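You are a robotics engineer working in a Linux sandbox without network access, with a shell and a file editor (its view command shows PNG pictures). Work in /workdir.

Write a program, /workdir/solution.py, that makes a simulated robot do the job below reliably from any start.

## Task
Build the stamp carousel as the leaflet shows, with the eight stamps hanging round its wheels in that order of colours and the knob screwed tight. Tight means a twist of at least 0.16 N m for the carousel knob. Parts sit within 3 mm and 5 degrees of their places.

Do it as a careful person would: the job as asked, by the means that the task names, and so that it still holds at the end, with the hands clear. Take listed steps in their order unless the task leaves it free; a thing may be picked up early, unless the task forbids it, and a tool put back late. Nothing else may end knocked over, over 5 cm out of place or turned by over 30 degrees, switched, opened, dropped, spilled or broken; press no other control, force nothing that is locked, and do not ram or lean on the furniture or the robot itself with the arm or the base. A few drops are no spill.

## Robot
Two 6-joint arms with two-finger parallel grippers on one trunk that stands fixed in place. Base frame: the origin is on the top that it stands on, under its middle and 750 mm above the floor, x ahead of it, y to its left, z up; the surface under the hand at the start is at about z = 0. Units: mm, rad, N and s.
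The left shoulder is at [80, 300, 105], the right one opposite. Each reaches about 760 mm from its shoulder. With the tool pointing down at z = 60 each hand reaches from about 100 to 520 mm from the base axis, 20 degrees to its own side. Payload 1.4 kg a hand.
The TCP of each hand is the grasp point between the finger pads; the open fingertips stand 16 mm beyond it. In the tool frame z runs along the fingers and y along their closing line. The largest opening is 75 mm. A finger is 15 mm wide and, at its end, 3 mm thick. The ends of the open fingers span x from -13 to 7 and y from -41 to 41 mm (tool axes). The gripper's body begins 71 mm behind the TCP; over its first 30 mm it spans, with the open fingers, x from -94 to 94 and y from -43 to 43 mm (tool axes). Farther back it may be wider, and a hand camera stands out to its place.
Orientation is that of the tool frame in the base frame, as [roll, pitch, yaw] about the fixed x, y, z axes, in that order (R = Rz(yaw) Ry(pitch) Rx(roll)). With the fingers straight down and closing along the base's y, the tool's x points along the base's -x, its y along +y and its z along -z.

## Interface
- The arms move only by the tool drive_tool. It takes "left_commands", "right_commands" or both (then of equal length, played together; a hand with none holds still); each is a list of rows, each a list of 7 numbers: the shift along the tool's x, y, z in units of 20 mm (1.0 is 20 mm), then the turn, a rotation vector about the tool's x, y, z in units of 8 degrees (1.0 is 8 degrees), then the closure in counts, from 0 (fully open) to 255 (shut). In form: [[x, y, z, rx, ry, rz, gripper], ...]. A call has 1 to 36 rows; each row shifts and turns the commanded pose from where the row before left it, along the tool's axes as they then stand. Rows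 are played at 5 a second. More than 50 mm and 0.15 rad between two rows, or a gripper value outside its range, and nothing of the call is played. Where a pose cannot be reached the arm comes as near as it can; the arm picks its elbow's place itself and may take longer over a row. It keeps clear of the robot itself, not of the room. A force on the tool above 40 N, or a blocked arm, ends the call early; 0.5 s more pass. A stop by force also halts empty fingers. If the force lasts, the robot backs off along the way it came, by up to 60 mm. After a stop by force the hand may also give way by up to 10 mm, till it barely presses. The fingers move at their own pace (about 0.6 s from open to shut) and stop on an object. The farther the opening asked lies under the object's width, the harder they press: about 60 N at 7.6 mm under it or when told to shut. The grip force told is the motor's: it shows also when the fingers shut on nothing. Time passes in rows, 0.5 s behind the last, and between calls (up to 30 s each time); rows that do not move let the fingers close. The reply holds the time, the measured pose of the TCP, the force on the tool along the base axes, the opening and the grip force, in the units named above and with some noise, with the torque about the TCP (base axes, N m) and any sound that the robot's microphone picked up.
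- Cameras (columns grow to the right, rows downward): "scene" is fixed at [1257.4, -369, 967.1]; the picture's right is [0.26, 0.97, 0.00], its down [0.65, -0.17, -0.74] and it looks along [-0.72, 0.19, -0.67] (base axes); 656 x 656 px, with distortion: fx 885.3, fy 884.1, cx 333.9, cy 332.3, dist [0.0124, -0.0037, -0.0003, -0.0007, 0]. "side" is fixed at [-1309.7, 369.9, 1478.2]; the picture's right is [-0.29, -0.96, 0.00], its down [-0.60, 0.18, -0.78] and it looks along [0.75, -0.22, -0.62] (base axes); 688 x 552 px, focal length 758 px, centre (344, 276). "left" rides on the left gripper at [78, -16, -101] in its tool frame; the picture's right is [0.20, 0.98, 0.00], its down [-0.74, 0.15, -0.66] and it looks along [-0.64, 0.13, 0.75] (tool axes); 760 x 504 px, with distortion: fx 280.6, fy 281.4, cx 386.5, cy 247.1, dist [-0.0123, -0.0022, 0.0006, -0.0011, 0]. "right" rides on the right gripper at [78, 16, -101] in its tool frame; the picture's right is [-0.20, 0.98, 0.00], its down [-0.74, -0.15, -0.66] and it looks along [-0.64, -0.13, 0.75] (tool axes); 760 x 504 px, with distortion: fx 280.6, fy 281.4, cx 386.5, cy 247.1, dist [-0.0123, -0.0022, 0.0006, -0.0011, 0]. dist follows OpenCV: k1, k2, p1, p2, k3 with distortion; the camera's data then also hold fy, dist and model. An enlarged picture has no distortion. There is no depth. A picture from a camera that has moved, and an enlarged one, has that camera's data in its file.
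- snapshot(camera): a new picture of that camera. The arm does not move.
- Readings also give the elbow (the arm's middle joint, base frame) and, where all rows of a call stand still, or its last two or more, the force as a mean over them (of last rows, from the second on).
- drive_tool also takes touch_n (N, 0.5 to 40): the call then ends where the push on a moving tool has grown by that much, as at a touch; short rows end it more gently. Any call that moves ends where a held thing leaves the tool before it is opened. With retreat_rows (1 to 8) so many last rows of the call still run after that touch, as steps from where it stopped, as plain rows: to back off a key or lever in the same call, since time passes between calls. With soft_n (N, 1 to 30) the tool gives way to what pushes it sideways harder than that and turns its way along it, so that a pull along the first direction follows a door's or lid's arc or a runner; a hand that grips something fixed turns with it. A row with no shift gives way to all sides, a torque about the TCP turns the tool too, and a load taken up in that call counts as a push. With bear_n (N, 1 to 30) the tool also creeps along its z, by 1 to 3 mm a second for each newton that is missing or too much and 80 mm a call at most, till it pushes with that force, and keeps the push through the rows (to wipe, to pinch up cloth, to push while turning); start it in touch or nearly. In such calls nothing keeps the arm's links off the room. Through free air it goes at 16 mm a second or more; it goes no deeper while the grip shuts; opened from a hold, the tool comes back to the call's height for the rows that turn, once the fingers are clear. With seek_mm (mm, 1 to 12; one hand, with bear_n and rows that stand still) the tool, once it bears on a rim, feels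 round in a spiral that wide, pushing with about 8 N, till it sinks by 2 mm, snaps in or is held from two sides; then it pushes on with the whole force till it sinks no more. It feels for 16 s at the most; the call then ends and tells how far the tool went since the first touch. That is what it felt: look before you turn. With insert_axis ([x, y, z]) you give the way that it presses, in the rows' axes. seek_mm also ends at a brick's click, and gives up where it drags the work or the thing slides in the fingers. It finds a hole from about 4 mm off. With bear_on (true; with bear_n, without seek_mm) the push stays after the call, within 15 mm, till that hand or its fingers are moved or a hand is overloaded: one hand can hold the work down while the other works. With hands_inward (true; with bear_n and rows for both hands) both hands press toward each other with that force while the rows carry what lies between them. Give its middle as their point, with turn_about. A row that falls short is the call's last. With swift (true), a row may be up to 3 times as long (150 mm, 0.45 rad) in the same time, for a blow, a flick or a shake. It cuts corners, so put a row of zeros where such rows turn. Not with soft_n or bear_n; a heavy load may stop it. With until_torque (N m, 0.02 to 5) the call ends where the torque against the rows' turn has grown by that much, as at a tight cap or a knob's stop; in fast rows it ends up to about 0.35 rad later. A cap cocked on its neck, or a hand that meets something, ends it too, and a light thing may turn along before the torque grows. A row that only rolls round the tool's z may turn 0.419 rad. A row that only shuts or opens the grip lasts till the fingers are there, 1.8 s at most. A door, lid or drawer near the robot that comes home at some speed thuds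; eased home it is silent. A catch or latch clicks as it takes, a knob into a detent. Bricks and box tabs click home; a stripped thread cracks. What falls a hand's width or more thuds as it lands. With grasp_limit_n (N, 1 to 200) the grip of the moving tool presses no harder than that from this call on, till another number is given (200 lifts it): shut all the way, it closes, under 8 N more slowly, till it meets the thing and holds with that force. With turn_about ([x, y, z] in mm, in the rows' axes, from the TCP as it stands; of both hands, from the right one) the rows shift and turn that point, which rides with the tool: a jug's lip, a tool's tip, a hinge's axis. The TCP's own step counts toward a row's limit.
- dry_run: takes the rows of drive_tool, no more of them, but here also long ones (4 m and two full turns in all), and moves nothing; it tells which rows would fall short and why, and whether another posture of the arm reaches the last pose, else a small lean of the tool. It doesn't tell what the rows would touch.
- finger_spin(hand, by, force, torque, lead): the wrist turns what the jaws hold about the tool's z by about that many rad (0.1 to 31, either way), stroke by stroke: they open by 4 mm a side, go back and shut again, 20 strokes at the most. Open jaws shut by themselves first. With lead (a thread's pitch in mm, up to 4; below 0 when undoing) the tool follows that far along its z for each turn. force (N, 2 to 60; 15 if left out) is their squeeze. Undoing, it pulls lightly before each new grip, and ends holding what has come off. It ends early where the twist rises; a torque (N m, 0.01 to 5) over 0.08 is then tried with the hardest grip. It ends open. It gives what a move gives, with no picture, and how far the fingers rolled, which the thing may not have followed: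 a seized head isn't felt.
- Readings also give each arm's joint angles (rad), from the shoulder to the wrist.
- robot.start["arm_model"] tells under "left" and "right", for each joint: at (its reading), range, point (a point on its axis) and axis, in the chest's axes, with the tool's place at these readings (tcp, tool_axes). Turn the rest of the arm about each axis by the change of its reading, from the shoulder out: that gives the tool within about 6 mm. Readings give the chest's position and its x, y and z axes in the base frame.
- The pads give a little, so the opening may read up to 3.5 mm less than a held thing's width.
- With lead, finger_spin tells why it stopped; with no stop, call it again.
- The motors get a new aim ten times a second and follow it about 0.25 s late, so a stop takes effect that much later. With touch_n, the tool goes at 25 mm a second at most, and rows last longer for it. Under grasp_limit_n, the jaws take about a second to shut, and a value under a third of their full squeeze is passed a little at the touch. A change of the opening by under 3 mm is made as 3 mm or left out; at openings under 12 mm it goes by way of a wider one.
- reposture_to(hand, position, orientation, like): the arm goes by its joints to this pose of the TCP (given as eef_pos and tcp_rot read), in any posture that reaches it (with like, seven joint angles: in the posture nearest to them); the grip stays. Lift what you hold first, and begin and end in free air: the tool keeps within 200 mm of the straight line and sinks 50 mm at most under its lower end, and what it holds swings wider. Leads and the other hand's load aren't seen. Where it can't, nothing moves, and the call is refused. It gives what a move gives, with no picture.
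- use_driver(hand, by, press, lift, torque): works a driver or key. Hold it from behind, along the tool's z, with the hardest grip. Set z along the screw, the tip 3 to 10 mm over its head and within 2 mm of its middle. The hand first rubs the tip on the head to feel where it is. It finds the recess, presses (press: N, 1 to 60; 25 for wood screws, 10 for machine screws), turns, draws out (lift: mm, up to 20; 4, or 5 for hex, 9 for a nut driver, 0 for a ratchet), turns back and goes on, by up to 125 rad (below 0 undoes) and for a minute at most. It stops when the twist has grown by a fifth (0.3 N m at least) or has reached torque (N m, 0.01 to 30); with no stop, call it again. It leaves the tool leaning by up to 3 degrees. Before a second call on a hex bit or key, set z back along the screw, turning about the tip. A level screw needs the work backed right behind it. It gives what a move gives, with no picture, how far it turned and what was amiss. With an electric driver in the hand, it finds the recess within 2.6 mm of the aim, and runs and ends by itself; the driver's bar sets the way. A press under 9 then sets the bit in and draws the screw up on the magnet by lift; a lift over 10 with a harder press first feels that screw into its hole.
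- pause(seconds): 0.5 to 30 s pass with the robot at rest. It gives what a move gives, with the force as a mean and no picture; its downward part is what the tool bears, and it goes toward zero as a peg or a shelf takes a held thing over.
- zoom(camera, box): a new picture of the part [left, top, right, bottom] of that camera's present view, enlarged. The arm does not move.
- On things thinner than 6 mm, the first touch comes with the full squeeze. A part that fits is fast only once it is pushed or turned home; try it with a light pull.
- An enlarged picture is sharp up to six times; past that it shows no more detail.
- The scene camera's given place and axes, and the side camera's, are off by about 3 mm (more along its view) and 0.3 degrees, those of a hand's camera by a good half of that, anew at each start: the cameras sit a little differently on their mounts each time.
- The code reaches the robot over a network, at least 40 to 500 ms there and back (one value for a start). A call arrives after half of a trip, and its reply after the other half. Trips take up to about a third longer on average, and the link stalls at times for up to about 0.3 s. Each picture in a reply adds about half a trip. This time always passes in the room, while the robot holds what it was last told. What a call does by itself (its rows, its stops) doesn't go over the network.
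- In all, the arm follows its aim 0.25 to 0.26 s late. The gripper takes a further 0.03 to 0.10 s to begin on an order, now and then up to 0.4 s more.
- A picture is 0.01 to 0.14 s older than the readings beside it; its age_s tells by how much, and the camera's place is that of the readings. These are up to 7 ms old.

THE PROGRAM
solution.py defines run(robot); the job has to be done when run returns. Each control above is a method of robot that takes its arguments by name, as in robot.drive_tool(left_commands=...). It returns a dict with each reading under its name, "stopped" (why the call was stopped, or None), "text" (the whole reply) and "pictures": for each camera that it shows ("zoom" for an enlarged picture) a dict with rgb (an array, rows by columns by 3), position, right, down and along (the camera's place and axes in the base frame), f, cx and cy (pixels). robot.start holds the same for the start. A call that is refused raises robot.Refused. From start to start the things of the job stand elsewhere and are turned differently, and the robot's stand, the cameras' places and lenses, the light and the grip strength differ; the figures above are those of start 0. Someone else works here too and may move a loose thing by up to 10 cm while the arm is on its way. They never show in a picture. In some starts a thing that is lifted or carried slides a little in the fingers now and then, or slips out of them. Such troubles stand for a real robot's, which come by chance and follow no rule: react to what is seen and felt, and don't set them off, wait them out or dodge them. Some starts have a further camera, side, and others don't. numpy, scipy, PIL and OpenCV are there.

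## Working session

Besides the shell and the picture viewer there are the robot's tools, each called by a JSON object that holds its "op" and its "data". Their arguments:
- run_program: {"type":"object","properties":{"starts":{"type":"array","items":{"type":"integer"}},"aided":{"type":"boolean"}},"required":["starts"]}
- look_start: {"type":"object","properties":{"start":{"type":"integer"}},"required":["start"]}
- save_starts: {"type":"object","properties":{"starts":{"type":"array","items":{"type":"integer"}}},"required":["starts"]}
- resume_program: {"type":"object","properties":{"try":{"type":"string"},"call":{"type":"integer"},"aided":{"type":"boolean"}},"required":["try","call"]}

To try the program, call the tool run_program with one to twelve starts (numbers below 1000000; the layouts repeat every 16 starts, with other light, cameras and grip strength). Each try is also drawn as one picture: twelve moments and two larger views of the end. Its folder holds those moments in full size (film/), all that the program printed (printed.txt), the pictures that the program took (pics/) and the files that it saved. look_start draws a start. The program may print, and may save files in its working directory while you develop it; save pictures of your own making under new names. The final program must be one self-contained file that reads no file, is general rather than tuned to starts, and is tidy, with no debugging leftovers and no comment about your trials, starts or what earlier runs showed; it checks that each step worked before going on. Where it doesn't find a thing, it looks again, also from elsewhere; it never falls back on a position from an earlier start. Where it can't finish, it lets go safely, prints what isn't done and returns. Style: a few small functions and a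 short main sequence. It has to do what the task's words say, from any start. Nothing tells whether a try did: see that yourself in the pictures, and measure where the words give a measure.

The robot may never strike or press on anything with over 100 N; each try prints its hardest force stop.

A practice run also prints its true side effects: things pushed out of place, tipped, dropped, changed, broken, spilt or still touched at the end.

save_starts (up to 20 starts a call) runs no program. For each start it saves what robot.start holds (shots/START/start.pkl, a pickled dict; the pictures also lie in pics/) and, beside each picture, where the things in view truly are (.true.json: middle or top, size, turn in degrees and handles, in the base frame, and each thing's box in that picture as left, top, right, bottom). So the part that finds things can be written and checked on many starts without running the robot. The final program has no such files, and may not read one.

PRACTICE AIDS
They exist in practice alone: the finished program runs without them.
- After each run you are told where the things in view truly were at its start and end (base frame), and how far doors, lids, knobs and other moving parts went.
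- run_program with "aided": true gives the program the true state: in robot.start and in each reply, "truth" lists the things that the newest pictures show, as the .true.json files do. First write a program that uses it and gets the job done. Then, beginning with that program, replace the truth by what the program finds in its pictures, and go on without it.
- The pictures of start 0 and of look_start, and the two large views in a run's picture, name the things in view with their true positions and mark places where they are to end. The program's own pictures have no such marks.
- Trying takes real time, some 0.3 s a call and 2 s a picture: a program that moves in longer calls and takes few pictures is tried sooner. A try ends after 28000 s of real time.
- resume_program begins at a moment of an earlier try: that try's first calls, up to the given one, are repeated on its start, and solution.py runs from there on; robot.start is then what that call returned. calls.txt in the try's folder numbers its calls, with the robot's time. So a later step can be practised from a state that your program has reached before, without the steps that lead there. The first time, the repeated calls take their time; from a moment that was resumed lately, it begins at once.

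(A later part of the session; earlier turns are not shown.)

```bash
cd /workdir && cat src/10_geometry.py src/20_body.py src/50_arm.py src/55_calibrate.py
```

```text
"""Builds the stamp carousel with two arms, guided by their hand cameras.

Lengths are in mm, angles in rad; a pose is a 4 x 4 matrix in the base frame.
"""
from collections import Counter
from contextlib import contextmanager, suppress
from copy import copy
from dataclasses import dataclass, replace
from functools import cache
from itertools import compress, cycle, groupby, product

import cv2
import numpy as np
from numpy.linalg import inv, norm
from scipy.linalg import block_diag
from scipy.ndimage import gaussian_filter1d, maximum_filter
from scipy.optimize import least_squares, linear_sum_assignment
from scipy.spatial import ConvexHull
from scipy.spatial.distance import cdist

DEG = np.pi / 180
X, Y, Z = np.eye(3)


class Trouble(Exception):
    """A step did not work; it may be tried again."""


# ---------------------------------------------------------------- geometry

def rot(vector):
    return cv2.Rodrigues(np.asarray(vector, float))[0]


def rotvec(matrix):
    return cv2.Rodrigues(np.ascontiguousarray(matrix))[0].ravel()


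def euler(R):
    """Roll, pitch and yaw."""
    return [float(a) for a in (np.arctan2(R[2, 1], R[2, 2]), -np.arcsin(R[2, 0]), np.arctan2(R[1, 0], R[0, 0]))]


def unit(v):
    return v / norm(v, axis=-1, keepdims=True)


def frame(R=np.eye(3), p=(0, 0, 0)):
    T = np.eye(4)
    T[:3, :3], T[:3, 3] = R, p
    return T


def apply(T, points):
    return np.asarray(points) @ T[:3, :3].T + T[:3, 3]


def shifted(T, by):
    return frame(T[:3, :3], T[:3, 3] + by)


def twist(x, centre):
    """The motion that turns by x[3:] about centre and shifts by x[:3]."""
    R = rot(x[3:])
    return frame(R, centre + x[:3] - R @ centre)


def spun(T, angle):
    """The pose turned about its own z."""
    return T @ frame(rot(angle * Z))


def backed(T, way):
    """The pose drawn back along its own z."""
    return shifted(T, -way * T[:3, 2])


def between(A, B, t):
    R = rot(t * rotvec(B[:3, :3] @ A[:3, :3].T)) @ A[:3, :3]
    return frame(R, A[:3, 3] + t * (B[:3, 3] - A[:3, 3]))


def alike(A, B):
    return norm((A - B)[:3, 3]) < 12 and norm((A - B)[:3, :3]) < 0.1


def bearing(v):
    return np.arctan2(v[1], v[0])


def level(angle):
    return np.array([np.cos(angle), np.sin(angle), 0])


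def tool(p, heading, tilt):
    """Tool pose with a level closing line and the fingers tilted from straight down toward heading."""
    return frame(rot(heading * Z) @ rot((np.pi - tilt) * Y), p)
# ---------------------------------------------------------------- the robot's body

SIDES = {"left": 1, "right": -1}
LOW = np.array([-2.58, -1.536, 0.26, -1.536, -1.536, -2.059])
HIGH = np.array([2.58, 2.059, 3.054, 1.536, 1.536, 2.059])
UPPER_ARM, FOREARM, WRIST_LINK = 264, np.array([245, 0, 60]), 74
WRIST_TO_TCP = np.array([44, 0, 166.3])
FLANGE = rot(np.pi / 2 * Y)


def shoulder_axis(side):
    return np.array([60.0, 300 * side, 105])


def forward(side, q):
    """Tool pose and the places of shoulder, elbow, both wrist joints and the wrist motor."""
    yaw = rot(q[0] * Z)
    pitches = [yaw @ rot(a * Y) for a in np.cumsum(q[1:4]) - [0, np.pi / 2, np.pi / 2]]
    shoulder = shoulder_axis(side) + 20 * yaw[:, 0]
    elbow = shoulder + UPPER_ARM * pitches[0][:, 2]
    wrist = elbow + pitches[1] @ FOREARM
    knuckle = wrist + WRIST_LINK * pitches[2][:, 0]
    R = pitches[2] @ rot(-q[4] * Z) @ rot(q[5] * X) @ FLANGE
    return frame(R, knuckle + R @ WRIST_TO_TCP), [shoulder, elbow, wrist, knuckle, knuckle + 68 * pitches[2][:, 2]]


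def inverse(side, T):
    """The joint angles, limits aside, that bring the tool to a pose; the arm is stretched out if it is too short."""
    knuckle = T[:3, 3] - T[:3, :3] @ WRIST_TO_TCP - shoulder_axis(side)
    yaw = bearing(knuckle)
    M = rot(-yaw * Z) @ T[:3, :3] @ FLANGE.T
    pitch = (np.arctan2(-M[2, 0], M[0, 0]) + 2) % (2 * np.pi) - 2
    out = norm(knuckle[:2]) - 20 - WRIST_LINK * np.cos(pitch)
    up = knuckle[2] + WRIST_LINK * np.sin(pitch)
    fore = norm(FOREARM)
    cosine = (out ** 2 + up ** 2 - UPPER_ARM ** 2 - fore ** 2) / (2 * UPPER_ARM * fore)
    cosine = np.clip(cosine, -1, 1)
    bend = np.arccos(cosine)
    shoulder = np.arctan2(out, up) - np.arctan2(fore * np.sin(bend), UPPER_ARM + fore * cosine)
    elbow = bend + np.arctan2(FOREARM[2], FOREARM[0])
    return np.array([yaw, shoulder, elbow, pitch - shoulder - elbow + np.pi / 2,
                     -np.arcsin(np.clip(M[1, 0], -1, 1)), np.arctan2(-M[1, 2], M[1, 1])])


def finger_balls():
    """One finger as balls [x, y, z, radius] in the tool frame, y counted from its pad."""
    rows = [(14, 3.5, -7), (8, 4, -12), (1, 4.5, -19), (-7, 5.5, -26), (-15, 7, -33),
            (-24, 12, -41), (-36, 17, -60), (-50, 23, -94), (-69, 23, -94)]
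    return np.array([[x, t / 2, z, t / 2] for z, t, far in rows
                     for x in np.linspace(7 - t / 2, far + t / 2, int((7 - far - t) / max(5, t)) + 2)])


FINGER = finger_balls()
PALM = np.array([[x, y, -79, 15] for x in (-8, -26, -44, -62, -79) for y in (-28, -10, 10, 28)]
                + [[-44, 0, z, 32] for z in (-110, -140, -170)] + [[-82, 0, -104, 22]])


def hand_balls(side, gap):
    finger = FINGER + [0, gap / 2, 0, 0]
    camera = [[x, -side * (x + 44) / 8, -112, 8] for x in range(-5, 70, 12)] + [[85, -17.5 * side, -109, 18]]
    return np.vstack([finger, finger * [1, -1, 1, 1], PALM, camera])


def link_balls(joints):
    shoulder, elbow, wrist, knuckle, motor = joints
    t = np.linspace(0, 1, 7)[:, None]
    centres = np.vstack([shoulder + t[4:] * (elbow - shoulder), elbow + t[1:] * (wrist - elbow), knuckle, motor])
    return np.c_[centres, [40, 40, 50, 50, 45, 42, 40, 38, 40, 40, 48]]


def placed(T, balls):
    return np.c_[apply(T, balls[:, :3]), balls[:, 3]]


def cylinder(T, radius, bottom, top):
    """A cylinder along the z of pose T, as [centre, axis, radius, half length]."""
    return [*apply(T, [0, 0, (bottom + top) / 2]), *T[:3, 2], radius, (top - bottom) / 2]


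STANDS = np.array([cylinder(frame(), 47, 0, 55), cylinder(frame(), 38, 55, 115),
                   cylinder(frame(p=(-10, 0, 0)), 32, 115, 900)]
                  + [cylinder(frame(p=(60, y, 0)), *size) for y in (300, -300) for size in ((40, 0, 50), (52, 50, 140))])


def gaps_to(balls, cylinders):
    """Distance from each ball to each cylinder, negative where they overlap."""
    offset = balls[:, None, :3] - cylinders[:, :3]
    along = (offset * cylinders[:, 3:6]).sum(2)
    radial = np.sqrt(np.maximum((offset ** 2).sum(2) - along ** 2, 0)) - cylinders[:, 6]
    axial = abs(along) - cylinders[:, 7]
    inside = np.minimum(np.maximum(radial, axial), 0)
    return np.hypot(np.maximum(radial, 0), np.maximum(axial, 0)) + inside - balls[:, 3:]


def gap_between(balls, others):
    return (cdist(balls[:, :3], others[:, :3]) - balls[:, 3:] - others[:, 3]).min()
# ---------------------------------------------------------------- moving an arm

OPEN = 75
HOME = np.array([-35, -25, 95, 82, 0, 0]) * DEG
AWAY = np.array([45, -38, 102, 82, 0, 0]) * DEG
FRICTION = np.array([0.2, 0.55, 0.35, 0.3, 0.3, 0.3]) * DEG     # by at least this much a moving joint trails its command


def mirrored(q, side):
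    return q * [side, 1, 1, 1, side, side]


class Arm:
    """One arm. Its poses are true ones: the readings corrected by joint offsets and a shift."""

    def __init__(self, robot, name):
        self.robot, self.name, self.side = robot, name, SIDES[name]
        self.offsets, self.shift = np.zeros(6), np.zeros(3)
        self.read(robot.drive_tool(**{name + "_commands": [[0] * 7]}))
        self.size = np.array(robot.start["pictures"][name]["rgb"].shape[1::-1], float)
        self.lens = robot.zoom(camera=name, box=[0, 0, *self.size.tolist()])["pictures"]["zoom"]
        self.told_mount = self.mount = inv(forward(self.side, self.q)[0]) @ camera_pose(self.lens)
        self.aim, self.lead, self.goal, self.opening = self.q, np.zeros(6), self.pose(), OPEN
        self.perch = mirrored(HOME, self.side)      # where it waits and watches
        self.away = mirrored(AWAY, self.side)       # where it is least in the other arm's way
        self.adrift = False                         # since a stop, the commanded pose is not exactly known
        self.held = self.grasp = None               # the part in the fingers, with its pose in the tool frame

    def read(self, reply):
        roll, pitch, yaw = reply[self.name + "_tcp_rot"]
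        self.q = inverse(self.side, frame(rot(yaw * Z) @ rot(pitch * Y) @ rot(roll * X), reply[self.name + "_eef_pos"]))
        self.gap, self.reply = reply[self.name + "_finger_gap"], reply

    def model(self, q):
        """The true tool pose and joint places. The joints make the shift, except where the arm is nearly stretched."""
        told = forward(self.side, q)[0]
        turns = 100 * (inverse(self.side, shifted(told, self.shift / 100)) - inverse(self.side, told))
        share = 1 / (1 + norm(turns * [1, 3, 3, 3, 0, 0]) ** 4)
        T, joints = forward(self.side, q + self.offsets + share * turns)
        return shifted(T, (1 - share) * self.shift), joints + (1 - share) * self.shift

    def pose(self, q=None):
        return self.model(self.q if q is None else q)[0]

    def allows(self, q, margin):
        """Whether the joints are within their limits, and the wrist is not over the arm's base."""
        return ((q > LOW + margin).all() and (q < HIGH - margin).all()
                and (forward(self.side, q)[1][3] - shoulder_axis(self.side)) @ level(q[0]) > 50 + 300 * margin)

    def joints(self, pose, margin=0.0):
        """The joint readings for a pose, or None where it is out of reach."""
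        target = shifted(pose, -self.shift)
        for _ in range(4):
            q = inverse(self.side, target) - self.offsets
            if not self.allows(q, margin - 0.1) or norm((reached := self.pose(q)) - pose) < 0.1:
                break
            target = target @ inv(reached) @ pose
        return q if self.allows(q, margin) else None

    def joints_near(self, pose):
        """The joint readings for the pose, with the tool tilted outward a little if the wrist is at its end."""
        axis = np.cross(level(self.aim[0]), Z)
        for tilt in np.arange(0, 0.1, 0.01):
            if (q := self.joints(twist(np.r_[0, 0, 0, tilt * axis], pose[:3, 3]) @ pose, 0.01)) is not None:
                return q
        raise Trouble("a straight move is out of reach")

    def balls(self, q, gap):
        """The hand's balls, fingers first, then the links'."""
        T, joints = self.model(q)
        return np.vstack([placed(T, hand_balls(self.side, gap)), link_balls(joints)])

    def load(self):
        """The held part in the base frame, as a list."""
        return [self.held.moved(self.pose())] if self.held else []

    def rows(self, path):
        """The commands that lead through the postures, from the first one on."""
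        poses = [forward(self.side, q)[0] for q in path]
        steps = [inv(a) @ b for a, b in zip(poses, poses[1:])]
        closure = 255 * (1 - self.opening / OPEN)
        return [np.r_[step[:3, 3] / 20, rotvec(step[:3, :3]) / (8 * DEG), closure].tolist() for step in steps]

    def can_pass(self, stops):
        """Whether the robot's own check lets the arm go through these postures."""
        legs = [np.linspace(a, b, 36 // len(stops), endpoint=False) for a, b in zip([self.aim, *stops], stops)]
        rows = self.rows([*np.vstack(legs), stops[-1]])
        return "fall short" not in self.robot.dry_run(**{self.name + "_commands": rows})["text"]

    def play(self, path, **options):
        """Sends the joints along the path, each command leading by the joint's friction; a stop on the way is trouble."""
        commands = [self.aim + self.lead]
        for before, q in zip([self.aim, *path], path):
            self.lead = np.clip(self.lead + 3 * (q - before), -FRICTION, FRICTION)
            commands.append(q + self.lead)
        rows = self.rows(commands)
        for i in range(0, len(rows), 36):
            self.read(self.robot.drive_tool(**{self.name + "_commands": rows[i:i + 36]}, **options))
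            self.aim = path[min(i + 36, len(path)) - 1]
            if self.held and self.gap < 5:
                self.held, self.reply["stopped"] = None, "the part slipped out of its fingers"
            stopped = self.reply["stopped"] or abs(self.aim - self.q).max() > 0.15
            if stopped or "out of reach" in self.reply["text"]:
                debug("stopped", self.name, (self.aim - self.q) / DEG, [l for l in self.reply["text"].splitlines() if not l.startswith(("left_", "right_", "chest"))])  # DEBUG
                self.aim, self.lead, self.adrift = self.q, np.zeros(6), True
                if stopped or i + 36 < len(rows):
                    self.goal = self.pose()
                    raise Trouble(f"the {self.name} arm was stopped: {self.reply['stopped'] or 'it fell short'}")

    def swing(self, *stops):
        """Moves by the joints through the given postures."""
        path = []
        for a, b in zip([self.aim, *stops], stops):
            poses = [self.pose(q) for q in np.linspace(a, b, 9)]
            steps = [inv(s) @ t for s, t in zip(poses, poses[1:])]
            rows = 8 * max(max(norm(s[:3, 3]) / 28, norm(rotvec(s[:3, :3])) / 0.1) for s in steps)
            path += list(np.linspace(a, b, int(rows) + 2)[1:])
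        self.goal = self.pose(stops[-1])
        self.play([*path[:-1], np.mean(path[-2:], axis=0), path[-1]])
        if self.adrift:
            told = forward(self.side, stops[-1])[0]
            with suppress(self.robot.Refused):
                self.read(self.robot.reposture_to(hand=self.name, position=told[:3, 3].tolist(), orientation=euler(told),
                                                  like=list(self.reply[self.name + "_joint angles"])))
                self.aim, self.lead, self.adrift = stops[-1], np.zeros(6), False

    def miss(self):
        """The way from where the hand, or what it holds, is to where it should be."""
        point = self.held.middle() if self.held else np.zeros(3)
        return apply(self.goal, point) - apply(self.pose(), point)

    def glide(self, goal, gain=0, step=10, **options):
        """Moves straight to the goal, making up for that share of the way by which the arm missed the last one."""
        start = self.pose(self.aim)
        end = shifted(goal, (start[:3, 3] - self.goal[:3, 3] + np.multiply(gain, self.miss())).clip(-14, 14))
        n = int(max(norm(end[:3, 3] - start[:3, 3]) / step, norm(rotvec((inv(start) @ end)[:3, :3])) / 0.1)) + 1
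        path = [self.joints_near(between(start, end, t)) for t in np.arange(1, n + 1) / n]
        self.goal = goal
        self.play(path, **options)

    def creep(self, goal, step=4, tolerance=0.8, gain=0.8):
        """Goes to the goal in short steps, each corrected by the readings."""
        start = self.goal
        n = max(1, round(norm(goal[:3, 3] - start[:3, 3]) / step))
        for i in range(1, n + 6):
            self.glide(between(start, goal, min(1, i / n)), gain)
            if i >= n and norm(np.multiply(gain, self.miss())) < tolerance * np.max(gain):
                break
        debug("  crept", n, i, self.miss())  # DEBUG

    @contextmanager
    def way_out(self, *poses, opening=None):
        """Should there be trouble in a tight place, the hand leaves it through these poses."""
        try:
            yield
        except Trouble:
            self.grip(opening or self.opening)
            for pose in poses:
                self.glide(pose, step=6)
            raise

    def grip(self, opening, force=None):
        self.opening = opening
        self.play([self.aim] * 3, **({"grasp_limit_n": force} if force else {}))

    def zoom(self, box):
        picture = self.robot.zoom(camera=self.name, box=[float(v) for v in box])["pictures"]["zoom"]
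        self.q = inverse(self.side, camera_pose(picture) @ inv(self.told_mount))
        return picture

    def view(self, picture, depth=np.inf):
        """The view of a picture just taken."""
        balls = [arm.balls(arm.q, arm.gap) for arm in (self, self.other)]
        return View(picture, self.pose() @ self.mount, *balls, depth)

    def look(self, points, depth=np.inf):
        """A view enlarged to hold the points; the other arm is masked as far as that depth behind their middle."""
        local = apply(inv(self.pose() @ self.mount), points)
        u = self.lens["f"] * local[:, :2] / np.maximum(local[:, 2:], 10) + [self.lens["cx"], self.lens["cy"]]
        u = u.clip(0, self.size * [1, 0.7])
        span = self.size * np.clip((np.ptp(u, axis=0) / self.size).max(), 1 / 5, 1)
        low = ((u.min(0) + u.max(0) - span) / 2).clip(0, self.size - span)
        return self.view(self.zoom([*low, *(low + span)]), local[:, 2].mean() + depth)

    def panorama(self):
        """The half of the picture that the hand leaves free, enlarged twice."""
        width, height = self.size / 2
        first, second = (self.zoom([x, 0, x + width, height]) for x in (0, width))
        scale, size = first["f"] / second["f"], first["rgb"].shape[1::-1]
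        shift = [first["cx"] - size[0] - scale * second["cx"], first["cy"] - scale * second["cy"]]
        matched = cv2.warpAffine(second["rgb"], np.c_[scale * np.eye(2), shift], size, None, cv2.INTER_CUBIC, cv2.BORDER_REPLICATE)
        return self.view({**first, "rgb": np.hstack([first["rgb"], matched])})
# ---------------------------------------------------------------- calibration

# Expected size and spread of an arm's errors: joint offsets, shift of its base, shift and turn of its camera.
ERROR_MEAN = np.r_[np.array([0, 0.3, -0.2, 0, 0, 0]) * DEG, np.zeros(9)]
ERROR_SIGMA = np.r_[np.array([0.4, 0.5, 0.4, 4, 2, 2.5]) * DEG, [30] * 3, 1.2, 1.2, 1.5, [0.2 * DEG] * 3]


def sighting(arm, view, foot):
    return arm, arm.q, apply(inv(view.pose), [foot.at(0), foot.at(ROD_TOP)])


def calibrate(arms, sightings):
    """Sets the arms' errors so that all sightings of the rod show one upright rod on the table; returns its place."""
    def misfits(x):
        gauge = []
        for arm, error in zip(arms, x[2:].reshape(2, -1) * ERROR_SIGMA + ERROR_MEAN):
            arm.offsets, arm.shift, arm.mount = error[:6], error[6:9], arm.told_mount @ twist(error[9:], np.zeros(3))
            usual = tool([300, 300 * arm.side, 130], 0, 0)
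            gauge += [*(arm.pose(inverse(arm.side, usual)) - usual)[:3, 3] / 4]
        rods = [apply(arm.pose(q) @ arm.mount, ends) - [[*x[:2], 0], [*x[:2], ROD_TOP]] for arm, q, ends in sightings]
        return np.r_[np.ravel(rods) / 1.5, x[2:], gauge]

    x = least_squares(misfits, np.r_[300, np.zeros(31)]).x
    worst = abs(misfits(x)[:6 * len(sightings)]).reshape(-1, 6).max(1)
    debug("calibrated", x[:2], worst, *(arm.offsets / DEG for arm in arms))  # DEBUG
    if worst.max() > 5 and len(sightings) > 2:
        del sightings[worst.argmax()]
        return calibrate(arms, sightings)
    return np.array([*x[:2], 0])
```

```bash
cd /workdir && cat src/60_plan.py
```

```text
# ---------------------------------------------------------------- planning

BOARD = 8           # height of the boards that the parts stand on


class Cell:
    """What stands where: the arms, the parts on the carousel (its foot first) and the loose ones."""

    def __init__(self, robot):
        self.arms = [Arm(robot, name) for name in SIDES]
        self.arms[0].other, self.arms[1].other = self.arms[::-1]
        self.built, self.loose = [], []
        self.taken = []         # the parts as they stood when they were picked up
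        self.refused = []       # the tool poses of grasps that did not suit
        self.visited = [[60, 340], [60, -340], [-30, 0]]
        self.survey_turns = cycle((0, 0.2, -0.2, 0.1, -0.1))
        self.slots = {}         # for each stamp's colour, where it is to hang

    def fitted(self, name):
        return [part for part in self.built if part.name == name]

    def holder(self):
        return next((arm for arm in self.arms if arm.held), None)

    def note_places(self):
        """Widens the work area to all parts; outside it stand the leaflet and other unknown things."""
        self.visited += [part.middle()[:2] + min(part.shape.radius, 40) * level(a)[:2]
                         for part in self.built + self.loose for a in np.arange(8) * np.pi / 4]


class Space:
    """The free space of one arm, with the other arm in a given posture."""

    def __init__(self, cell, arm, without=(), other_at=None):
        self.arm = arm
        self.parts = [p for p in cell.built + cell.loose if p not in without]
        self.blocks = np.vstack([STANDS, *(p.cylinders() for p in self.parts)])
        self.other = arm.other.balls(*(other_at or (arm.other.q, arm.other.gap)))
        self.sides = ConvexHull(cell.visited).equations

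    def room(self, q, gap, held=None, floor=BOARD):
        """The least distance from the arm and what it holds to anything else."""
        balls = self.arm.balls(q, gap)
        if held is not None:
            balls = np.vstack([balls, held.moved(self.arm.pose(q)).balls()])
        low = balls[:, 2] - balls[:, 3]
        outside = (balls[:, :2] @ self.sides[:, :2].T + self.sides[:, 2]).max(1) + balls[:, 3]
        from_shoulder = norm(balls[:, :2] - shoulder_axis(self.arm.side)[:2], axis=1) + balls[:, 3]
        known = np.maximum(35 + 0.4 * low - outside, np.minimum(low - 130, 260 + 0.4 * low - from_shoulder)).min()
        known = max(known, 12 * np.exp(min(known - 12, 0) / 45))
        fingers = 2 * len(FINGER)
        rooms = [known, gaps_to(balls, self.blocks).min(), 3 * (low[:fingers].min() - floor) + 3, low[fingers:].min() - 16 - min(floor, 0),
                 gap_between(balls, self.other)]
        self.why = np.argmin(rooms)  # DEBUG
        return min(rooms)

    def cost(self, stops, floor=BOARD):
        """How awkward it is to pass through the stops (pose, gap, held); infinite where it can't be done."""
        postures = []
        for pose, _, _ in stops:
            postures.append(self.arm.joints(pose, 0.02))
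            if postures[-1] is None:
                return np.inf
        postures = np.array(postures)
        room = np.inf
        for q, (_, gap, held) in zip(postures, stops):
            room = min(room, self.room(q, gap, held, floor))
            if room < 2:
                return np.inf
        slack = min((postures - LOW).min(), (HIGH - postures).min(), (postures[:, 2].min() - 0.2) / 4)
        self.least = room, slack  # DEBUG
        return 100 / min(room, 30) + 0.4 / min(slack, 0.3) + (postures[:, 4:] ** 2).sum(1).max()

    def route(self, goal, gap, held=None):
        """Postures that lead to the goal with the most room, backing off and drawing the arm in as far as it helps."""
        arm, start = self.arm, self.arm.aim

        @cache
        def leg(a, b):
            path = np.linspace(a, b, int(abs(np.subtract(b, a)).max() / 0.05) + 2)
            near_end = np.minimum(abs(path - start).max(1), abs(path - goal).max(1))
            return min(self.room(q, gap, held) + max(0, 20 - 80 * d) for q, d in zip(path, near_end)), len(path)

        def rating(stops):
            rooms, lengths = zip(*(leg(tuple(a), tuple(b)) for a, b in zip(stops, stops[1:])))
            return min(*rooms, 35) - 0.04 * sum(lengths), min(rooms)

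        def way_out(q):
            vias = [arm.joints(backed(shifted(arm.pose(q), up * Z), back), 0.02) for up, back in product((0, 50, 110), (0, 50, 100))]
            vias += [q - [*turns, 0, 0, 0] for turns in product((-0.15, 0, 0.15), (0, 0.17), (0, 0.25))]
            vias = [q] + [via for via in vias if via is not None and arm.allows(via, 0)]
            return max(([q, via, np.r_[q[0], AWAY[1:]]] for via in vias), key=rating)[1:]

        stops = [start, goal]
        if rating(stops)[1] < 35:
            vias = way_out(start) + way_out(goal)[::-1]
            stops = max(([start, *compress(vias, used), goal] for used in product((0, 1), repeat=4)), key=rating)
        debug("route", self.arm.name, len(stops) - 1, rating(stops)[1])  # DEBUG
        if rating(stops)[1] < 5:
            raise Trouble("no free way for the arm")
        return stops[1:]


@dataclass
class Grasp:
    """How a hand takes a part: at which of its holds, tilted from its axis and turned about it."""
    arm: Arm
    hold: Hold
    tilt: float
    turn: float = 0
    cramped: bool = False       # for want of room or reach: by the fingertips, and with shorter ways in and out
    cost: float = 0

    def pose(self, part):
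        x, y, depth = self.hold.on_pads
        at_axis = spun(part.pose, self.turn) @ tool(self.hold.height * Z, 0, self.tilt)
        return spun(at_axis, self.hold.by_rim * np.pi / 2) @ frame(p=(-x, -y, -max(depth, 12 * self.cramped)))

    def stand_off(self):
        """How far behind the grasp the hand begins its approach."""
        return 55 if self.cramped else 80

    def held(self, part):
        return part.moved(inv(self.pose(part)))

    def width(self):
        return self.hold.width

    def opening(self):
        return self.hold.width + self.hold.spare

    def stops(self, part):
        return [(backed(self.pose(part), way), self.opening(), None) for way in np.linspace(0, self.stand_off(), 4)]

    def fits(self, part):
        """Whether the shut fingers keep off the part's wider pieces."""
        wider = [c for c in self.held(part).cylinders() if c[6] > self.width() / 2 + 1]
        return self.hold.by_rim or not wider or gaps_to(hand_balls(self.arm.side, self.width()), np.array(wider)).min() > 0.5

    def lifts(self, pose, part):
        """The way on with the part: at first straight up if it stands, as it may stand on a peg."""
        if self.hold.by_rim:
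            return [shifted(pose, 3 * Z - way * part.pose[:3, 2]) for way in (5, 20, 40)]
        if part.upright():
            ways = ((12, 0), (27, 0), (60, 60)) if self.cramped else ((15, 0), (35, 0), (75, 40))
        else:
            ways = ((8, 5), (10, 30), (10, self.stand_off() - 10))
        return [backed(shifted(pose, up * Z), back) for up, back in ways]


def pick_cost(space, grasp, part):
    """How awkward it is to take the part from the table so; a hidden part or a makeshift grasp costs more."""
    pose = grasp.pose(part)
    if pose[2, 2] > -0.4:
        return np.inf
    _, low, high = grasp.lifts(pose, part)
    held = None if grasp.hold.by_rim else grasp.held(part)
    lifts = [(low, grasp.width(), held if part.upright() else None), (high, grasp.width(), held)]
    cost = space.cost(grasp.stops(part) + lifts, part.floor())
    if np.isfinite(cost):
        eye = (backed(pose, 35) @ grasp.arm.mount)[:3, 3]
        cost += 8 * np.any([other.hides(part.spine(), eye) for other in space.parts], axis=0).mean()
    return cost + 40 * grasp.hold.by_rim + 15 * grasp.cramped


def table_grasps(cell, part, hold, tilts):
    """The grasps with a nearly level closing line by which an arm can lift the part, cheapest first."""
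    turns = np.arange(0, 360, 10) * DEG
    if hold.by_rim:
        tilts, turns = (-np.pi / 2, np.pi / 2), np.arange(0, 360, 5) * DEG
    elif part.lying():
        turns = bearing(part.pose[2]) + np.add.outer((0, 180), range(-24, 25, 8)).ravel() * DEG
    found = []
    for cramped in (False, True):
        for arm in cell.arms:
            space = Space(cell, arm, [part], (arm.other.away, OPEN))
            for tilt in np.add.outer(tilts, (0, 1.7 * DEG, 3.3 * DEG) if cramped and part.upright() else 0).ravel():
                for turn in turns if Grasp(arm, hold, tilt, 0, cramped).fits(part) else ():
                    grasp = Grasp(arm, hold, tilt, turn, cramped)
                    if not any(alike(grasp.pose(part), pose) for pose in cell.refused):
                        grasp.cost = pick_cost(space, grasp, part)
                        found += [grasp] if np.isfinite(grasp.cost) else []
        if len(found) > 15:
            break
    return sorted(found, key=lambda g: g.cost)


def cheapest(options):
    """The (cost, ...) with the least cost, or None if none can be done."""
    return min((o for o in options if np.isfinite(o[0])), key=lambda o: o[0], default=None)


class OnRod:
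    """The place of a part that goes over the rod and comes to rest at a height."""
    tilts = np.arange(15, 61, 5) * DEG

    def __init__(self, cell, height, twirl=0.0, slot_over=None):
        self.cell, self.height = cell, height
        self.twirl = twirl              # the hand must be free to twirl the part so far
        self.slot_over = slot_over      # a wheel is turned, if it can be, so that a slot lies over this stamp

    def at(self, height):
        return backed(self.cell.built[0].pose, -height)

    def seat(self):
        return self.at(self.height)

    def plan(self, grasp, held):
        """(cost, turn about the rod) for a part held so."""
        space = Space(self.cell, grasp.arm, self.cell.built[:1], (grasp.arm.other.perch, OPEN))

        def cost(turn):
            high = spun(self.at(ROD_TOP + 25), turn) @ inv(held.pose)
            lows = [spun(self.at(max(ROD_TOP - 10, self.height)), turn + more) @ inv(held.pose)
                    for more in {-self.twirl, self.twirl}]
            stops = [(backed(low, way), grasp.opening(), None) for low in lows for way in (0, 50)]
            return space.cost([(high, grasp.width(), held), *stops]) + 4 * grasp.tilt

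        if self.slot_over:
            first = bearing(apply(inv(self.seat()), self.slot_over.middle()))
            turns = first + np.linspace(0, 2 * np.pi, held.shape.slots, endpoint=False)
            if plan := cheapest((cost(turn) - 40, turn) for turn in turns):
                return plan
        return cheapest((cost(turn), turn) for turn in np.arange(0, 360, 10) * DEG)


class InSlot:
    """The place of a stamp in one of a wheel's slots."""
    tilts = np.arange(0, 51, 10) * DEG

    def __init__(self, cell, wheel, slot):
        self.cell, self.wheel, self.slot = cell, wheel, slot

    def at(self, out, up):
        mouth = spun(self.wheel.pose, 2 * np.pi * self.slot / self.wheel.shape.slots)
        return mouth @ frame(p=(self.wheel.shape.radius - 18 + out, 0, DISC - 46.4 + up))

    def seat(self):
        return self.at(0, 0)

    def plan(self, grasp, held):
        """(cost, turn about the stamp's axis) for a stamp held so."""
        space = Space(self.cell, grasp.arm, (), (grasp.arm.other.perch, OPEN))

        def cost(turn):
            poses = [spun(self.at(*way), turn) @ inv(held.pose) for way in ((0, 8), (15, 8), (30, 8), (50, 15))]
            return space.cost([(poses[0], grasp.width() + 10, None), *((pose, grasp.width(), None) for pose in poses[1:3]),
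                               (poses[3], grasp.width(), held), *((backed(poses[0], way), grasp.width() + 10, None) for way in (30, 60))])

        return cheapest((cost(turn), turn) for turn in np.arange(0, 360, 10) * DEG)


def direct_plan(cell, part, place):
    """(cost, grasp) by which one arm takes the part from the table to its place."""
    if not part.upright():
        return None
    best = {}
    for grasp in table_grasps(cell, part, part.shape.holds[0], place.tilts):
        best.setdefault((grasp.arm.name, grasp.tilt, grasp.turn if part.shape.slots else 0), grasp)
    plans = [(grasp, place.plan(grasp, grasp.held(part))) for grasp in best.values()]
    return cheapest((grasp.cost + plan[0], grasp) for grasp, plan in plans if plan)


def meetings(cell, giving, part):
    """Poses of the part in which the giving arm can hold it out, with their costs."""
    space = Space(cell, giving.arm, [part], (giving.arm.other.perch, OPEN))
    found = []
    for x, y, z, slope, aside in product((200, 280), (-50, 50), (170, 250), (15, 55, 90), (-35, 0, 35)):
        R = rot((aside - 90 * giving.arm.side) * DEG * Z) @ rot(slope * DEG * Y)
        for turn in np.arange(0, 360, 30) * DEG:
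            shown = Part(part.shape, spun(frame(R, (x, y, z)), turn))
            pose = giving.pose(shown)
            cost = space.cost([(pose, giving.opening(), giving.held(part)), (backed(pose, 60), giving.opening(), None)])
            found.append((cost + z / 100, shown))
    return sorted((o for o in found if np.isfinite(o[0])), key=lambda o: o[0])


def handover_plan(cell, giving, part, place):
    """(cost, where the part is shown, grasp) by which the other arm takes it over and brings it to its place."""
    taker, options = giving.arm.other, []
    grasps = [Grasp(taker, part.shape.holds[0], tilt) for tilt in place.tilts]
    uses = sorted((plan[0], g.tilt) for g in grasps if (plan := place.plan(g, g.held(part))))[:3]
    for cost, shown in meetings(cell, giving, part)[:40] if uses else ():
        space = Space(cell, taker, [part], (giving.arm.joints(giving.pose(shown)), giving.width() + 4))
        for (use, tilt), turn in product(uses, np.arange(0, 360, 30) * DEG):
            taking = Grasp(taker, part.shape.holds[0], tilt, turn)
            options.append((cost + use + space.cost(taking.stops(shown)), shown, taking))
    return cheapest(options)


def indirect_plan(cell, part, place):
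    """(cost, grasp) by which one arm takes a part to hand it over."""
    grasps = [grasp for hold in part.shape.holds[1:] for grasp in table_grasps(cell, part, hold, np.arange(-180, 180, 5) * DEG)]
    tried = {}
    for giving in sorted(grasps, key=lambda g: g.cost):
        if tried.setdefault((giving.arm.name, giving.hold, giving.tilt > 0), giving) is giving:
            if plan := [30] if giving.hold.by_rim else handover_plan(cell, giving, part, place):
                return giving.cost + plan[0], giving


def plan_for(cell, part, place):
    """(cost, grasp) for taking the part to its place, or None."""
    return direct_plan(cell, part, place) or indirect_plan(cell, part, place)


def vantage(arm, point, heading, back):
    """A posture that aims the tool down at the point from about that far back, or None."""
    for more, height, nearer in product(range(0, 30, 3), (260, 300), (0, 30, 60)):
        tilt = np.arctan2(back - nearer, height) + more * DEG
        q = arm.joints(tool(point - (back - nearer) * level(heading) + height * Z, heading, tilt), 0.05)
        if q is not None:
            return q


def perch_for(arm, foot):
    """A drawn-in posture from which the arm's camera watches the carousel."""
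    way = foot.at(0) - shoulder_axis(arm.side)
    postures = [np.array([bearing(way), -42 * DEG, 102 * DEG, pitch, 0, 0]) for pitch in np.arange(50, 86, 2) * DEG]
    return max(postures, key=lambda q: unit(foot.at(0) - arm.pose(q)[:3, 3]) @ arm.pose(q)[:3, 2])
```

```bash
cd /workdir && cat src/70_see.py src/85_knob.py
```

```text
# ---------------------------------------------------------------- looking about

SURVEY = np.array([[-71, -31, 107, 80, 16, 95], [2, -35, 103, 82, 0, 76], [5, -31, 106, 81, -12, -49],
                   [30, -10, 100, 83, -12, -50], [52, -14, 121, 76, 62, -74], [22, -41, 127, 74, 53, -109]]) * DEG


def travel(cell, arm, goal, without=()):
    if goal is None:
        raise Trouble("a place is out of reach")
    arm.swing(*Space(cell, arm, without).route(goal, max(arm.gap, arm.opening), arm.held))


def first_sight(cell):
    """Sightings of the foot from wherever it first shows."""
    for turn in (0, -25, 25):
        found = []
        for arm in cell.arms:
            goal = mirrored(HOME + [turn * DEG, 0, 0, 0, 0, 0], arm.side)
            arm.swing(np.r_[arm.aim[0], goal[1:]], goal)
            view = arm.view(arm.zoom([0, 0, *arm.size]))
            if foot := find_foot(view):
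                found.append((foot.score, sighting(arm, view, foot)))
                draw(view, [foot], "first sight")  # DEBUG
        score, seen = max(found, key=lambda f: f[0], default=(0, None))
        debug("first sight", [f[0] for f in found])  # DEBUG
        if score > 0.7:
            return [seen]
    raise Trouble("the foot is not to be seen")


def get_bearings(cell):
    """Finds the foot, and calibrates both arms on it."""
    sightings = first_sight(cell)
    cell.built = [Part(FOOT, frame(p=calibrate(cell.arms, sightings)), FOOT.name)]
    cell.note_places()
    for arm in sorted(cell.arms, key=lambda a: a is not sightings[0][0]):
        for aside, back in ((0, 200), (-35, 150), (35, 150), (0, 100)):
            foot = cell.built[0]
            q = vantage(arm, foot.at(0), bearing(foot.at(0) - shoulder_axis(arm.side)) + aside * DEG, back)
            if q is None or Space(cell, arm).room(q, OPEN) < 20:
                continue
            travel(cell, arm, q)
            known = any(seen[0] is arm for seen in sightings)
            view = arm.look(foot.box(20)) if known else arm.view(arm.zoom([0, 0, *arm.size]))
            seen = fit_foot(view, foot) if known else find_foot(view)
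            draw(view, [seen], "bearings")  # DEBUG
            if seen and seen.score > 0.65:
                sightings.append(sighting(arm, view, seen))
                foot.pose = frame(p=calibrate(cell.arms, sightings))
        arm.perch = perch_for(arm, cell.built[0])
        travel(cell, arm, arm.perch)
    return sightings


def panoramas(cell):
    """(arm, view, posture) from each survey posture; these are turned a little differently each time."""
    taken, turn = [], next(cell.survey_turns)
    for arm in cell.arms:
        for q in SURVEY + [turn, 0, 0, 0, 0, 0]:
            if Space(cell, arm).room(mirrored(q, arm.side), OPEN, arm.held) > 15:
                travel(cell, arm, mirrored(q, arm.side))
                taken.append((arm, arm.panorama(), arm.q))
        travel(cell, arm, arm.perch)
    return taken


def recalibrate(cell, taken, sightings):
    """Adds the panoramas' sightings of the bare foot to the calibration, and moves their cameras to match."""
    foot = cell.built[0]
    for arm, view, q in taken:
        if view.sees(foot.at(np.array([[0], [100]]))).all() and (seen := fit_foot(view, foot)).score > 0.7:
            sightings.append((arm, q, sighting(arm, view, seen)[2]))
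    foot.pose = frame(p=calibrate(cell.arms, sightings))
    for arm, view, q in taken:
        view.pose = arm.pose(q) @ arm.mount


def survey(cell, sightings=None):
    """Finds the parts that are neither on the carousel nor in a hand; looks again while some are missing or doubtful."""
    placed_already = cell.built + [arm.held for arm in cell.arms if arm.held]
    names = [name for name in COLOURS if name not in [p.name for p in placed_already]]
    counts = {shape: count - sum(p.shape is shape for p in placed_already)
              for shape, count in ((LARGE_WHEEL, 1), (SMALL_WHEEL, 1), (STAMP, 8), (TUBE, 2), (KNOB, 1))}
    taken = []
    for again in range(3):
        taken = taken[-2 * len(SURVEY):] + panoramas(cell)
        if sightings and not again:
            recalibrate(cell, taken, sightings)
        views = [copy(view) for _, view, _ in taken]
        for view in views:
            view.cover(np.vstack([p.cylinders() for p in cell.built]))
        cell.loose = []
        for shape, count in counts.items():
            cell.loose += find_parts(views, shape, count, cell.built + cell.loose)
        if sum(part.score > 0.7 for part in cell.loose) == sum(counts.values()):
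            break
    if stamps := [p for p in cell.loose if p.shape is STAMP]:
        name_stamps(stamps, names)
    cell.note_places()
    for p in cell.loose: debug("found", p.name or p.shape.height, p.middle(), p.pose[:3, 2], p.score)  # DEBUG
    for view in views: draw(view, cell.loose, "survey")  # DEBUG


def spot(cell, arm, part, reach):
    """Looks at a part that is to be taken, and updates its pose and those of its neighbours."""
    view = arm.look(part.box(15 + 4 * reach), 5)
    near = [p for p in cell.built + cell.loose if p is not part and norm(p.middle() - part.middle()) < 170]
    on_table = part in cell.loose
    neighbours = [p for p in near if on_table and p in cell.loose]

    def fitted(guess):
        fitting = Fit([guess, *near])
        together = fitting.free([guess, *neighbours], part.middle(), spread([reach] * 3 + [0.002 * reach] * 2 + [0]))
        fitting.search(together, view)
        for p in together.parts:
            doubt = rest_doubt(p, 0.6 * reach) if on_table else play_in(arm.other, reach)
            fitting.search(fitting.free([p], p.middle(), doubt), view)
        fitting.align([view])
        return fitting.share([guess]), fitting

    either_way = reach > 5 and on_table and (part.shape is KNOB or part.shape is STAMP and part.lying())
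    shares = [fitted(guess) for guess in ([part, part.flipped()] if either_way else [part])]
    share, fitting = max(shares, key=lambda pair: pair[0])
    seen = fitting.placed(fitting.parts[0])
    draw(view, [fitting.placed(p) for p in fitting.parts], "spot")  # DEBUG
    debug("spot", arm.name, np.array([s[0] for s in shares]), seen.middle() - part.middle(), "in hand", apply(inv(arm.pose()), seen.middle()), np.array([fitting.share([p]) for p in near]))  # DEBUG
    if share < 0.45:
        raise Trouble("a part is not where it was")
    part.pose = seen.pose
    for p in neighbours:
        p.pose = fitting.placed(p).pose


def play_in(arm, reach):
    """How far a part may have slid in the fingers."""
    return spread(np.array([1, 0.5, 1, 0.01, 0.04, 0.015]) * reach, arm.pose()[:3, :3])


def look_at_load(cell, arm, reach=2.0):
    """Finds how the held part sits in the fingers."""
    view = arm.look(arm.load()[0].box(15))
    seen = fit(view, arm.load()[0], play_in(arm, reach), centre=arm.pose()[:3, 3])
    draw(view, [seen], "load")  # DEBUG
    debug("load", arm.name, seen.score, apply(inv(arm.pose()), seen.middle()) - arm.held.middle(), rotvec((seen.pose @ inv(arm.load()[0].pose))[:3, :3]) @ arm.pose()[:3, :3] / DEG)  # DEBUG
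    if seen.score > 0.45:
        arm.held = seen.moved(inv(arm.pose()))
    return seen.score


def wheel_groups(cell):
    """Each wheel on the carousel with the stamps that hang on it."""
    return [[wheel] + [p for p in cell.built if p.shape is STAMP and abs(p.at(46)[2] - wheel.at(DISC)[2]) < 25]
            for wheel in cell.built if wheel.shape.slots]


def move_all(parts, motion):
    for part in parts:
        part.pose = motion @ part.pose


def measure(cell, arm, focus, reach=1.5, checked=()):
    """Finds the carousel and the held part as the arm sees them, with the other arm's camera as a second eye.

    Returns each of the parts to be checked as it is seen by itself.
    """
    foot, load = cell.built[0], arm.load()
    points = np.vstack([*(p.box(10) for p in cell.built[1:] + load), foot.at(ROD_TOP + 10), foot.box(5)[::2]])
    own, second = arm.look(points), arm.other.look(points)
    fitting = Fit(cell.built + load)
    fitting.search(fitting.free(cell.built, focus, spread(np.array([1, 1, 1, 0.003, 0.003, 0]) * reach)), own)
    fitting.search(fitting.free(cell.built + load, focus, spread([4, 4, 4, 0.012, 0.012, 0.012]), second), second)
    for group in wheel_groups(cell):
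        fitting.search(fitting.free(group, foot.at(0), spread([0, 0, 0, 0, 0, 0.02 * reach], foot.pose[:3, :3])), own, second)
    if load:
        fitting.search(fitting.free(load, arm.pose()[:3, 3], play_in(arm, min(0.4 * reach + 0.6, 2.5))), own, second)
    fitting.align([own, second])
    if fitting.share(cell.built, own) < 0.4 and reach < 7:
        debug("AGAIN", fitting.share(cell.built, own))  # DEBUG
        return measure(cell, arm, focus, 7, checked)
    if fitting.share(cell.built, second) < 0.4:
        fitting.align([own])
    for view in (own, second): draw(view, [fitting.placed(p, view) for p in fitting.parts], "measure")  # DEBUG
    debug("measure", arm.name, np.array([fitting.share(ps, v) for ps in (cell.built, load) for v in (own, second)]), *(np.r_[f.x[:3], f.x[3:] / DEG].round(1) if norm(f.doubt[:3]) > 1e-4 else f.x[5:] / DEG for f in fitting.freedoms))  # DEBUG
    debug("   truth", near_foot(arm.robot.last))  # DEBUG
    if fitting.share(cell.built) < 0.5 or fitting.share(cell.built, own) < 0.3:
        raise Trouble("the carousel is not where it was")
    if load and fitting.share(load) < 0.4:
        raise Trouble("the part in the fingers is not to be made out")
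    if load:
        arm.held = fitting.placed(load[0]).moved(inv(arm.pose()))
    poses = [fitting.placed(part).pose for part in cell.built]
    for part in checked:
        fitting.free([part], part.middle(), spread([1.5, 1.5, 2, 0.03, 0.03, 0]))
    if checked:
        fitting.align([own, second])
    seen = [replace(fitting.placed(part), score=fitting.share([part])) for part in checked]
    for part, pose in zip(cell.built, poses):
        part.pose = pose
    for p, s in zip(checked, seen): debug("   CHECK", p.name, fitting.share([p], own), fitting.share([p], second), s.middle() - p.middle(), rotvec((s.pose @ inv(p.pose))[:3, :3]) / DEG)  # DEBUG
    return seen


def misplaced(cell, arm, parts):
    """Those of the carousel's parts that are not seen in their places."""
    seen = measure(cell, arm, cell.built[-1].middle(), 2.5, parts)
    ways = [found.middle() - part.middle() for part, found in zip(parts, seen)]
    common = np.median(ways, axis=0) if len(parts) > 2 else 0
    return [part for part, found, way in zip(parts, seen, ways) if found.score < 0.45 or norm(way - common) > 2.5]


def straighten(cell):
    """Stands the model of the carousel upright on the table again, where the last look had it."""
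    foot = cell.built[0]
    move_all(cell.built, frame(rot(bearing(foot.pose[:, 0]) * Z), foot.at(90) * [1, 1, 0]) @ inv(foot.pose))


def match(views, parts):
    """How well the outlines of these parts lie on the views' edges."""
    edges = [[np.vstack(e) for e in zip(*(view.outline(part, parts, 5) for part in parts))] for view in views]
    return sum(view.scores(*e, np.zeros((1, 1, 3)), 3)[0] for view, e in zip(views, edges) if len(e[0]))


def find_carousel(cell):
    """Finds the carousel again from the perches, though it may have been pushed aside and its wheels turned."""
    foot = cell.built[0]
    views = [arm.look(foot.box(130)) for arm in cell.arms]
    ways = np.array(list(product(range(-120, 121, 4), range(-120, 121, 4), [0])))
    fits = 0
    for view in views:
        points, tangents = (np.vstack(e) for e in zip(*(view.outline(part, cell.built, 5) for part in cell.built)))
        fits += maximum_filter(view.scores(points, tangents, ways[:, None], 3).reshape(61, 61), 2) if len(points) else 0
    move_all(cell.built, frame(p=ways[np.argmax(fits)]))
    for group in wheel_groups(cell):
        angles = np.arange(-180, 180, 4) * DEG / (1 if 1 < len(group) <= group[0].shape.slots else group[0].shape.slots)
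        turns = [twist(np.r_[0, 0, 0, angle * Z], foot.at(0)) for angle in angles]
        move_all(group, max(turns, key=lambda turn: match(views, [part.moved(turn) for part in group])))
    debug("carousel", ways[np.argmax(fits)], np.max(fits))  # DEBUG
    measure(cell, min(cell.arms, key=lambda arm: norm(foot.at(0) - shoulder_axis(arm.side))), foot.at(90), 4)
    straighten(cell)
    cell.note_places()
    for arm in cell.arms:
        arm.perch = perch_for(arm, foot)
        travel(cell, arm, arm.perch)
# ---------------------------------------------------------------- the knob

KNOB_CAUGHT, KNOB_SEATED = 178.7, 172.5     # its heights when the thread has just taken it, and when it is home
TIGHT = 0.25                                # N m; with a margin for the torque reading


def catch_thread(cell, arm, place):
    """Sets the knob on the rod and turns it with a light push, each time a little aside, till it sinks onto the thread."""
    turn = turn_at(arm, place)

    def over(height, twirl, aside=0):
        return shifted(spun(place.at(ROD_TOP + height), turn + twirl * place.twirl), aside) @ inv(arm.held.pose)

    def sunk(reach=1.5):
        measure(cell, arm, place.at(ROD_TOP)[:3, 3], reach)
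        debug("over the thread", apply(inv(place.at(ROD_TOP)), arm.load()[0].at(0)), (inv(place.at(0)) @ arm.load()[0].pose)[:2, 2] / DEG, arm.reply[arm.name + "_ft_force"])  # DEBUG
        *aside, height = apply(inv(place.seat()), arm.load()[0].at(0))
        return height < 1 and norm(aside) < 2

    travel(cell, arm, arm.joints(over(25, 0)))
    with arm.way_out(over(25, 0)):
        sunk(4)
        for attempt in range(10):
            aside = 0.4 * np.sqrt(attempt) * level(2.4 * attempt)
            arm.creep(over(5, 0), step=8, tolerance=3)
            for height in (4, 2):
                arm.creep(over(height, 1, aside), tolerance=0.6)
                sunk()
            for step, twirl in enumerate(np.linspace(0.9, -1, 12), 1):
                arm.glide(over(KNOB_CAUGHT - ROD_TOP, twirl, aside), np.array([0.8, 0.8, 0.2]))
                if step % 3 == 0 and sunk():
                    return replace(let_go(arm), pose=place.seat())
        raise Trouble("the knob does not take the thread")


def widest_stroke(cell, knob):
    """The grasps, 10 degrees apart, along the widest clockwise stroke that an arm can make round the knob."""
    strokes = []

    def easy(space, grasp):
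        q = grasp.arm.joints(grasp.pose(knob), 0.13)
        return q is not None and q[2] > 58 * DEG and space.cost([(grasp.pose(knob), grasp.opening(), None)]) < 25

    for arm, tilt in product(cell.arms, np.arange(25, 51, 5) * DEG):
        space = Space(cell, arm, [knob, cell.built[0]], (arm.other.perch, OPEN))
        facing = bearing(knob.at(0) - shoulder_axis(arm.side)) - bearing(knob.pose[:, 0])
        grasps = [Grasp(arm, KNOB.holds[0], tilt, facing - turn) for turn in np.arange(-90, 91, 10) * DEG]
        for free, run in groupby(grasps, lambda grasp: easy(space, grasp)):
            run = list(run)
            if free and np.isfinite(space.cost([(backed(run[len(run) // 2].pose(knob), 50), OPEN, None)])):
                strokes.append(run)
    if not strokes:
        raise Trouble("the knob is out of reach")
    return max(strokes, key=lambda run: len(run) - 8 * run[0].tilt)


def wind(arm, knob, grasps, gain=0.6):
    """Takes the hand round the knob through the grasps, pressing down a little; yields the torque against each step."""
    for grasp in grasps:
        arm.glide(shifted(grasp.pose(knob), -Z), np.array([gain, gain, 0.3]))
        yield arm.reply[arm.name + "_ft_torque"][2]


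def knob_height(cell, arm, knob):
    """Looks how far down the rod the knob has got."""
    rod = OnRod(cell, 0)
    height = apply(inv(rod.seat()), measure(cell, arm, knob.middle(), 1.5, [knob])[0].at(0))[2]
    knob.pose = rod.at(height)
    return height


def turn_home(cell, stroke, knob):
    """Makes strokes till two in a row meet the twist that is asked for; squeezes harder where the fingers only slip."""
    arm, squeeze, tight, heights = stroke[0].arm, stroke[0].hold.squeeze, 0, []
    friction = list(wind(arm, knob, stroke[1:]))
    for count in range(500 // len(stroke)):
        list(wind(arm, knob, stroke[-3::-4]))
        arm.creep(stroke[0].pose(knob), tolerance=1)
        if count % 3 == 0 or tight:
            heights.append(knob_height(cell, arm, knob))
            debug("knob height", count, heights[-1], squeeze, tight)  # DEBUG
            if tight and heights[-1] > KNOB_SEATED + 2.5:
                raise Trouble("the knob is stiff before it is home")
            if tight == 2:
                return
            if len(heights) > 2 and heights[-1] > heights[-3] - 0.5:
                squeeze = min(squeeze + 10, 55)
        arm.grip(0, squeeze)
        twists = (torque - idle for torque, idle in zip(wind(arm, knob, stroke[1:]), friction))
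        twists = (debug("     twist", t) or t for t in twists)  # DEBUG
        tight = tight + 1 if any(t >= TIGHT for t in twists) else 0
        arm.grip(stroke[0].opening())
    raise Trouble("the knob does not get tight")


def screw_down(cell):
    """Brings the open fingers round the knob, turns it home and takes the hand away."""
    knob, = cell.fitted(KNOB.name)
    stroke = widest_stroke(cell, knob)
    arm, middle = stroke[0].arm, len(stroke) // 2
    debug("stroke", arm.name, stroke[0].tilt / DEG, len(stroke))  # DEBUG
    arm.opening = stroke[0].opening()
    travel(cell, arm, arm.joints(backed(stroke[middle].pose(knob), 50)))
    measure(cell, arm, knob.middle(), 4)
    exits = stroke[middle].pose(knob), arm.goal
    with arm.way_out(*exits, opening=arm.opening):
        arm.creep(stroke[middle].pose(knob), step=10, tolerance=1.5)
        list(wind(arm, knob, stroke[middle::-3] + stroke[:1]))
        turn_home(cell, stroke, knob)
    list(wind(arm, knob, stroke[:middle:2] + [stroke[middle]]))
    arm.glide(backed(arm.goal, 50))
    travel(cell, arm, arm.perch)
    straighten(cell)
```

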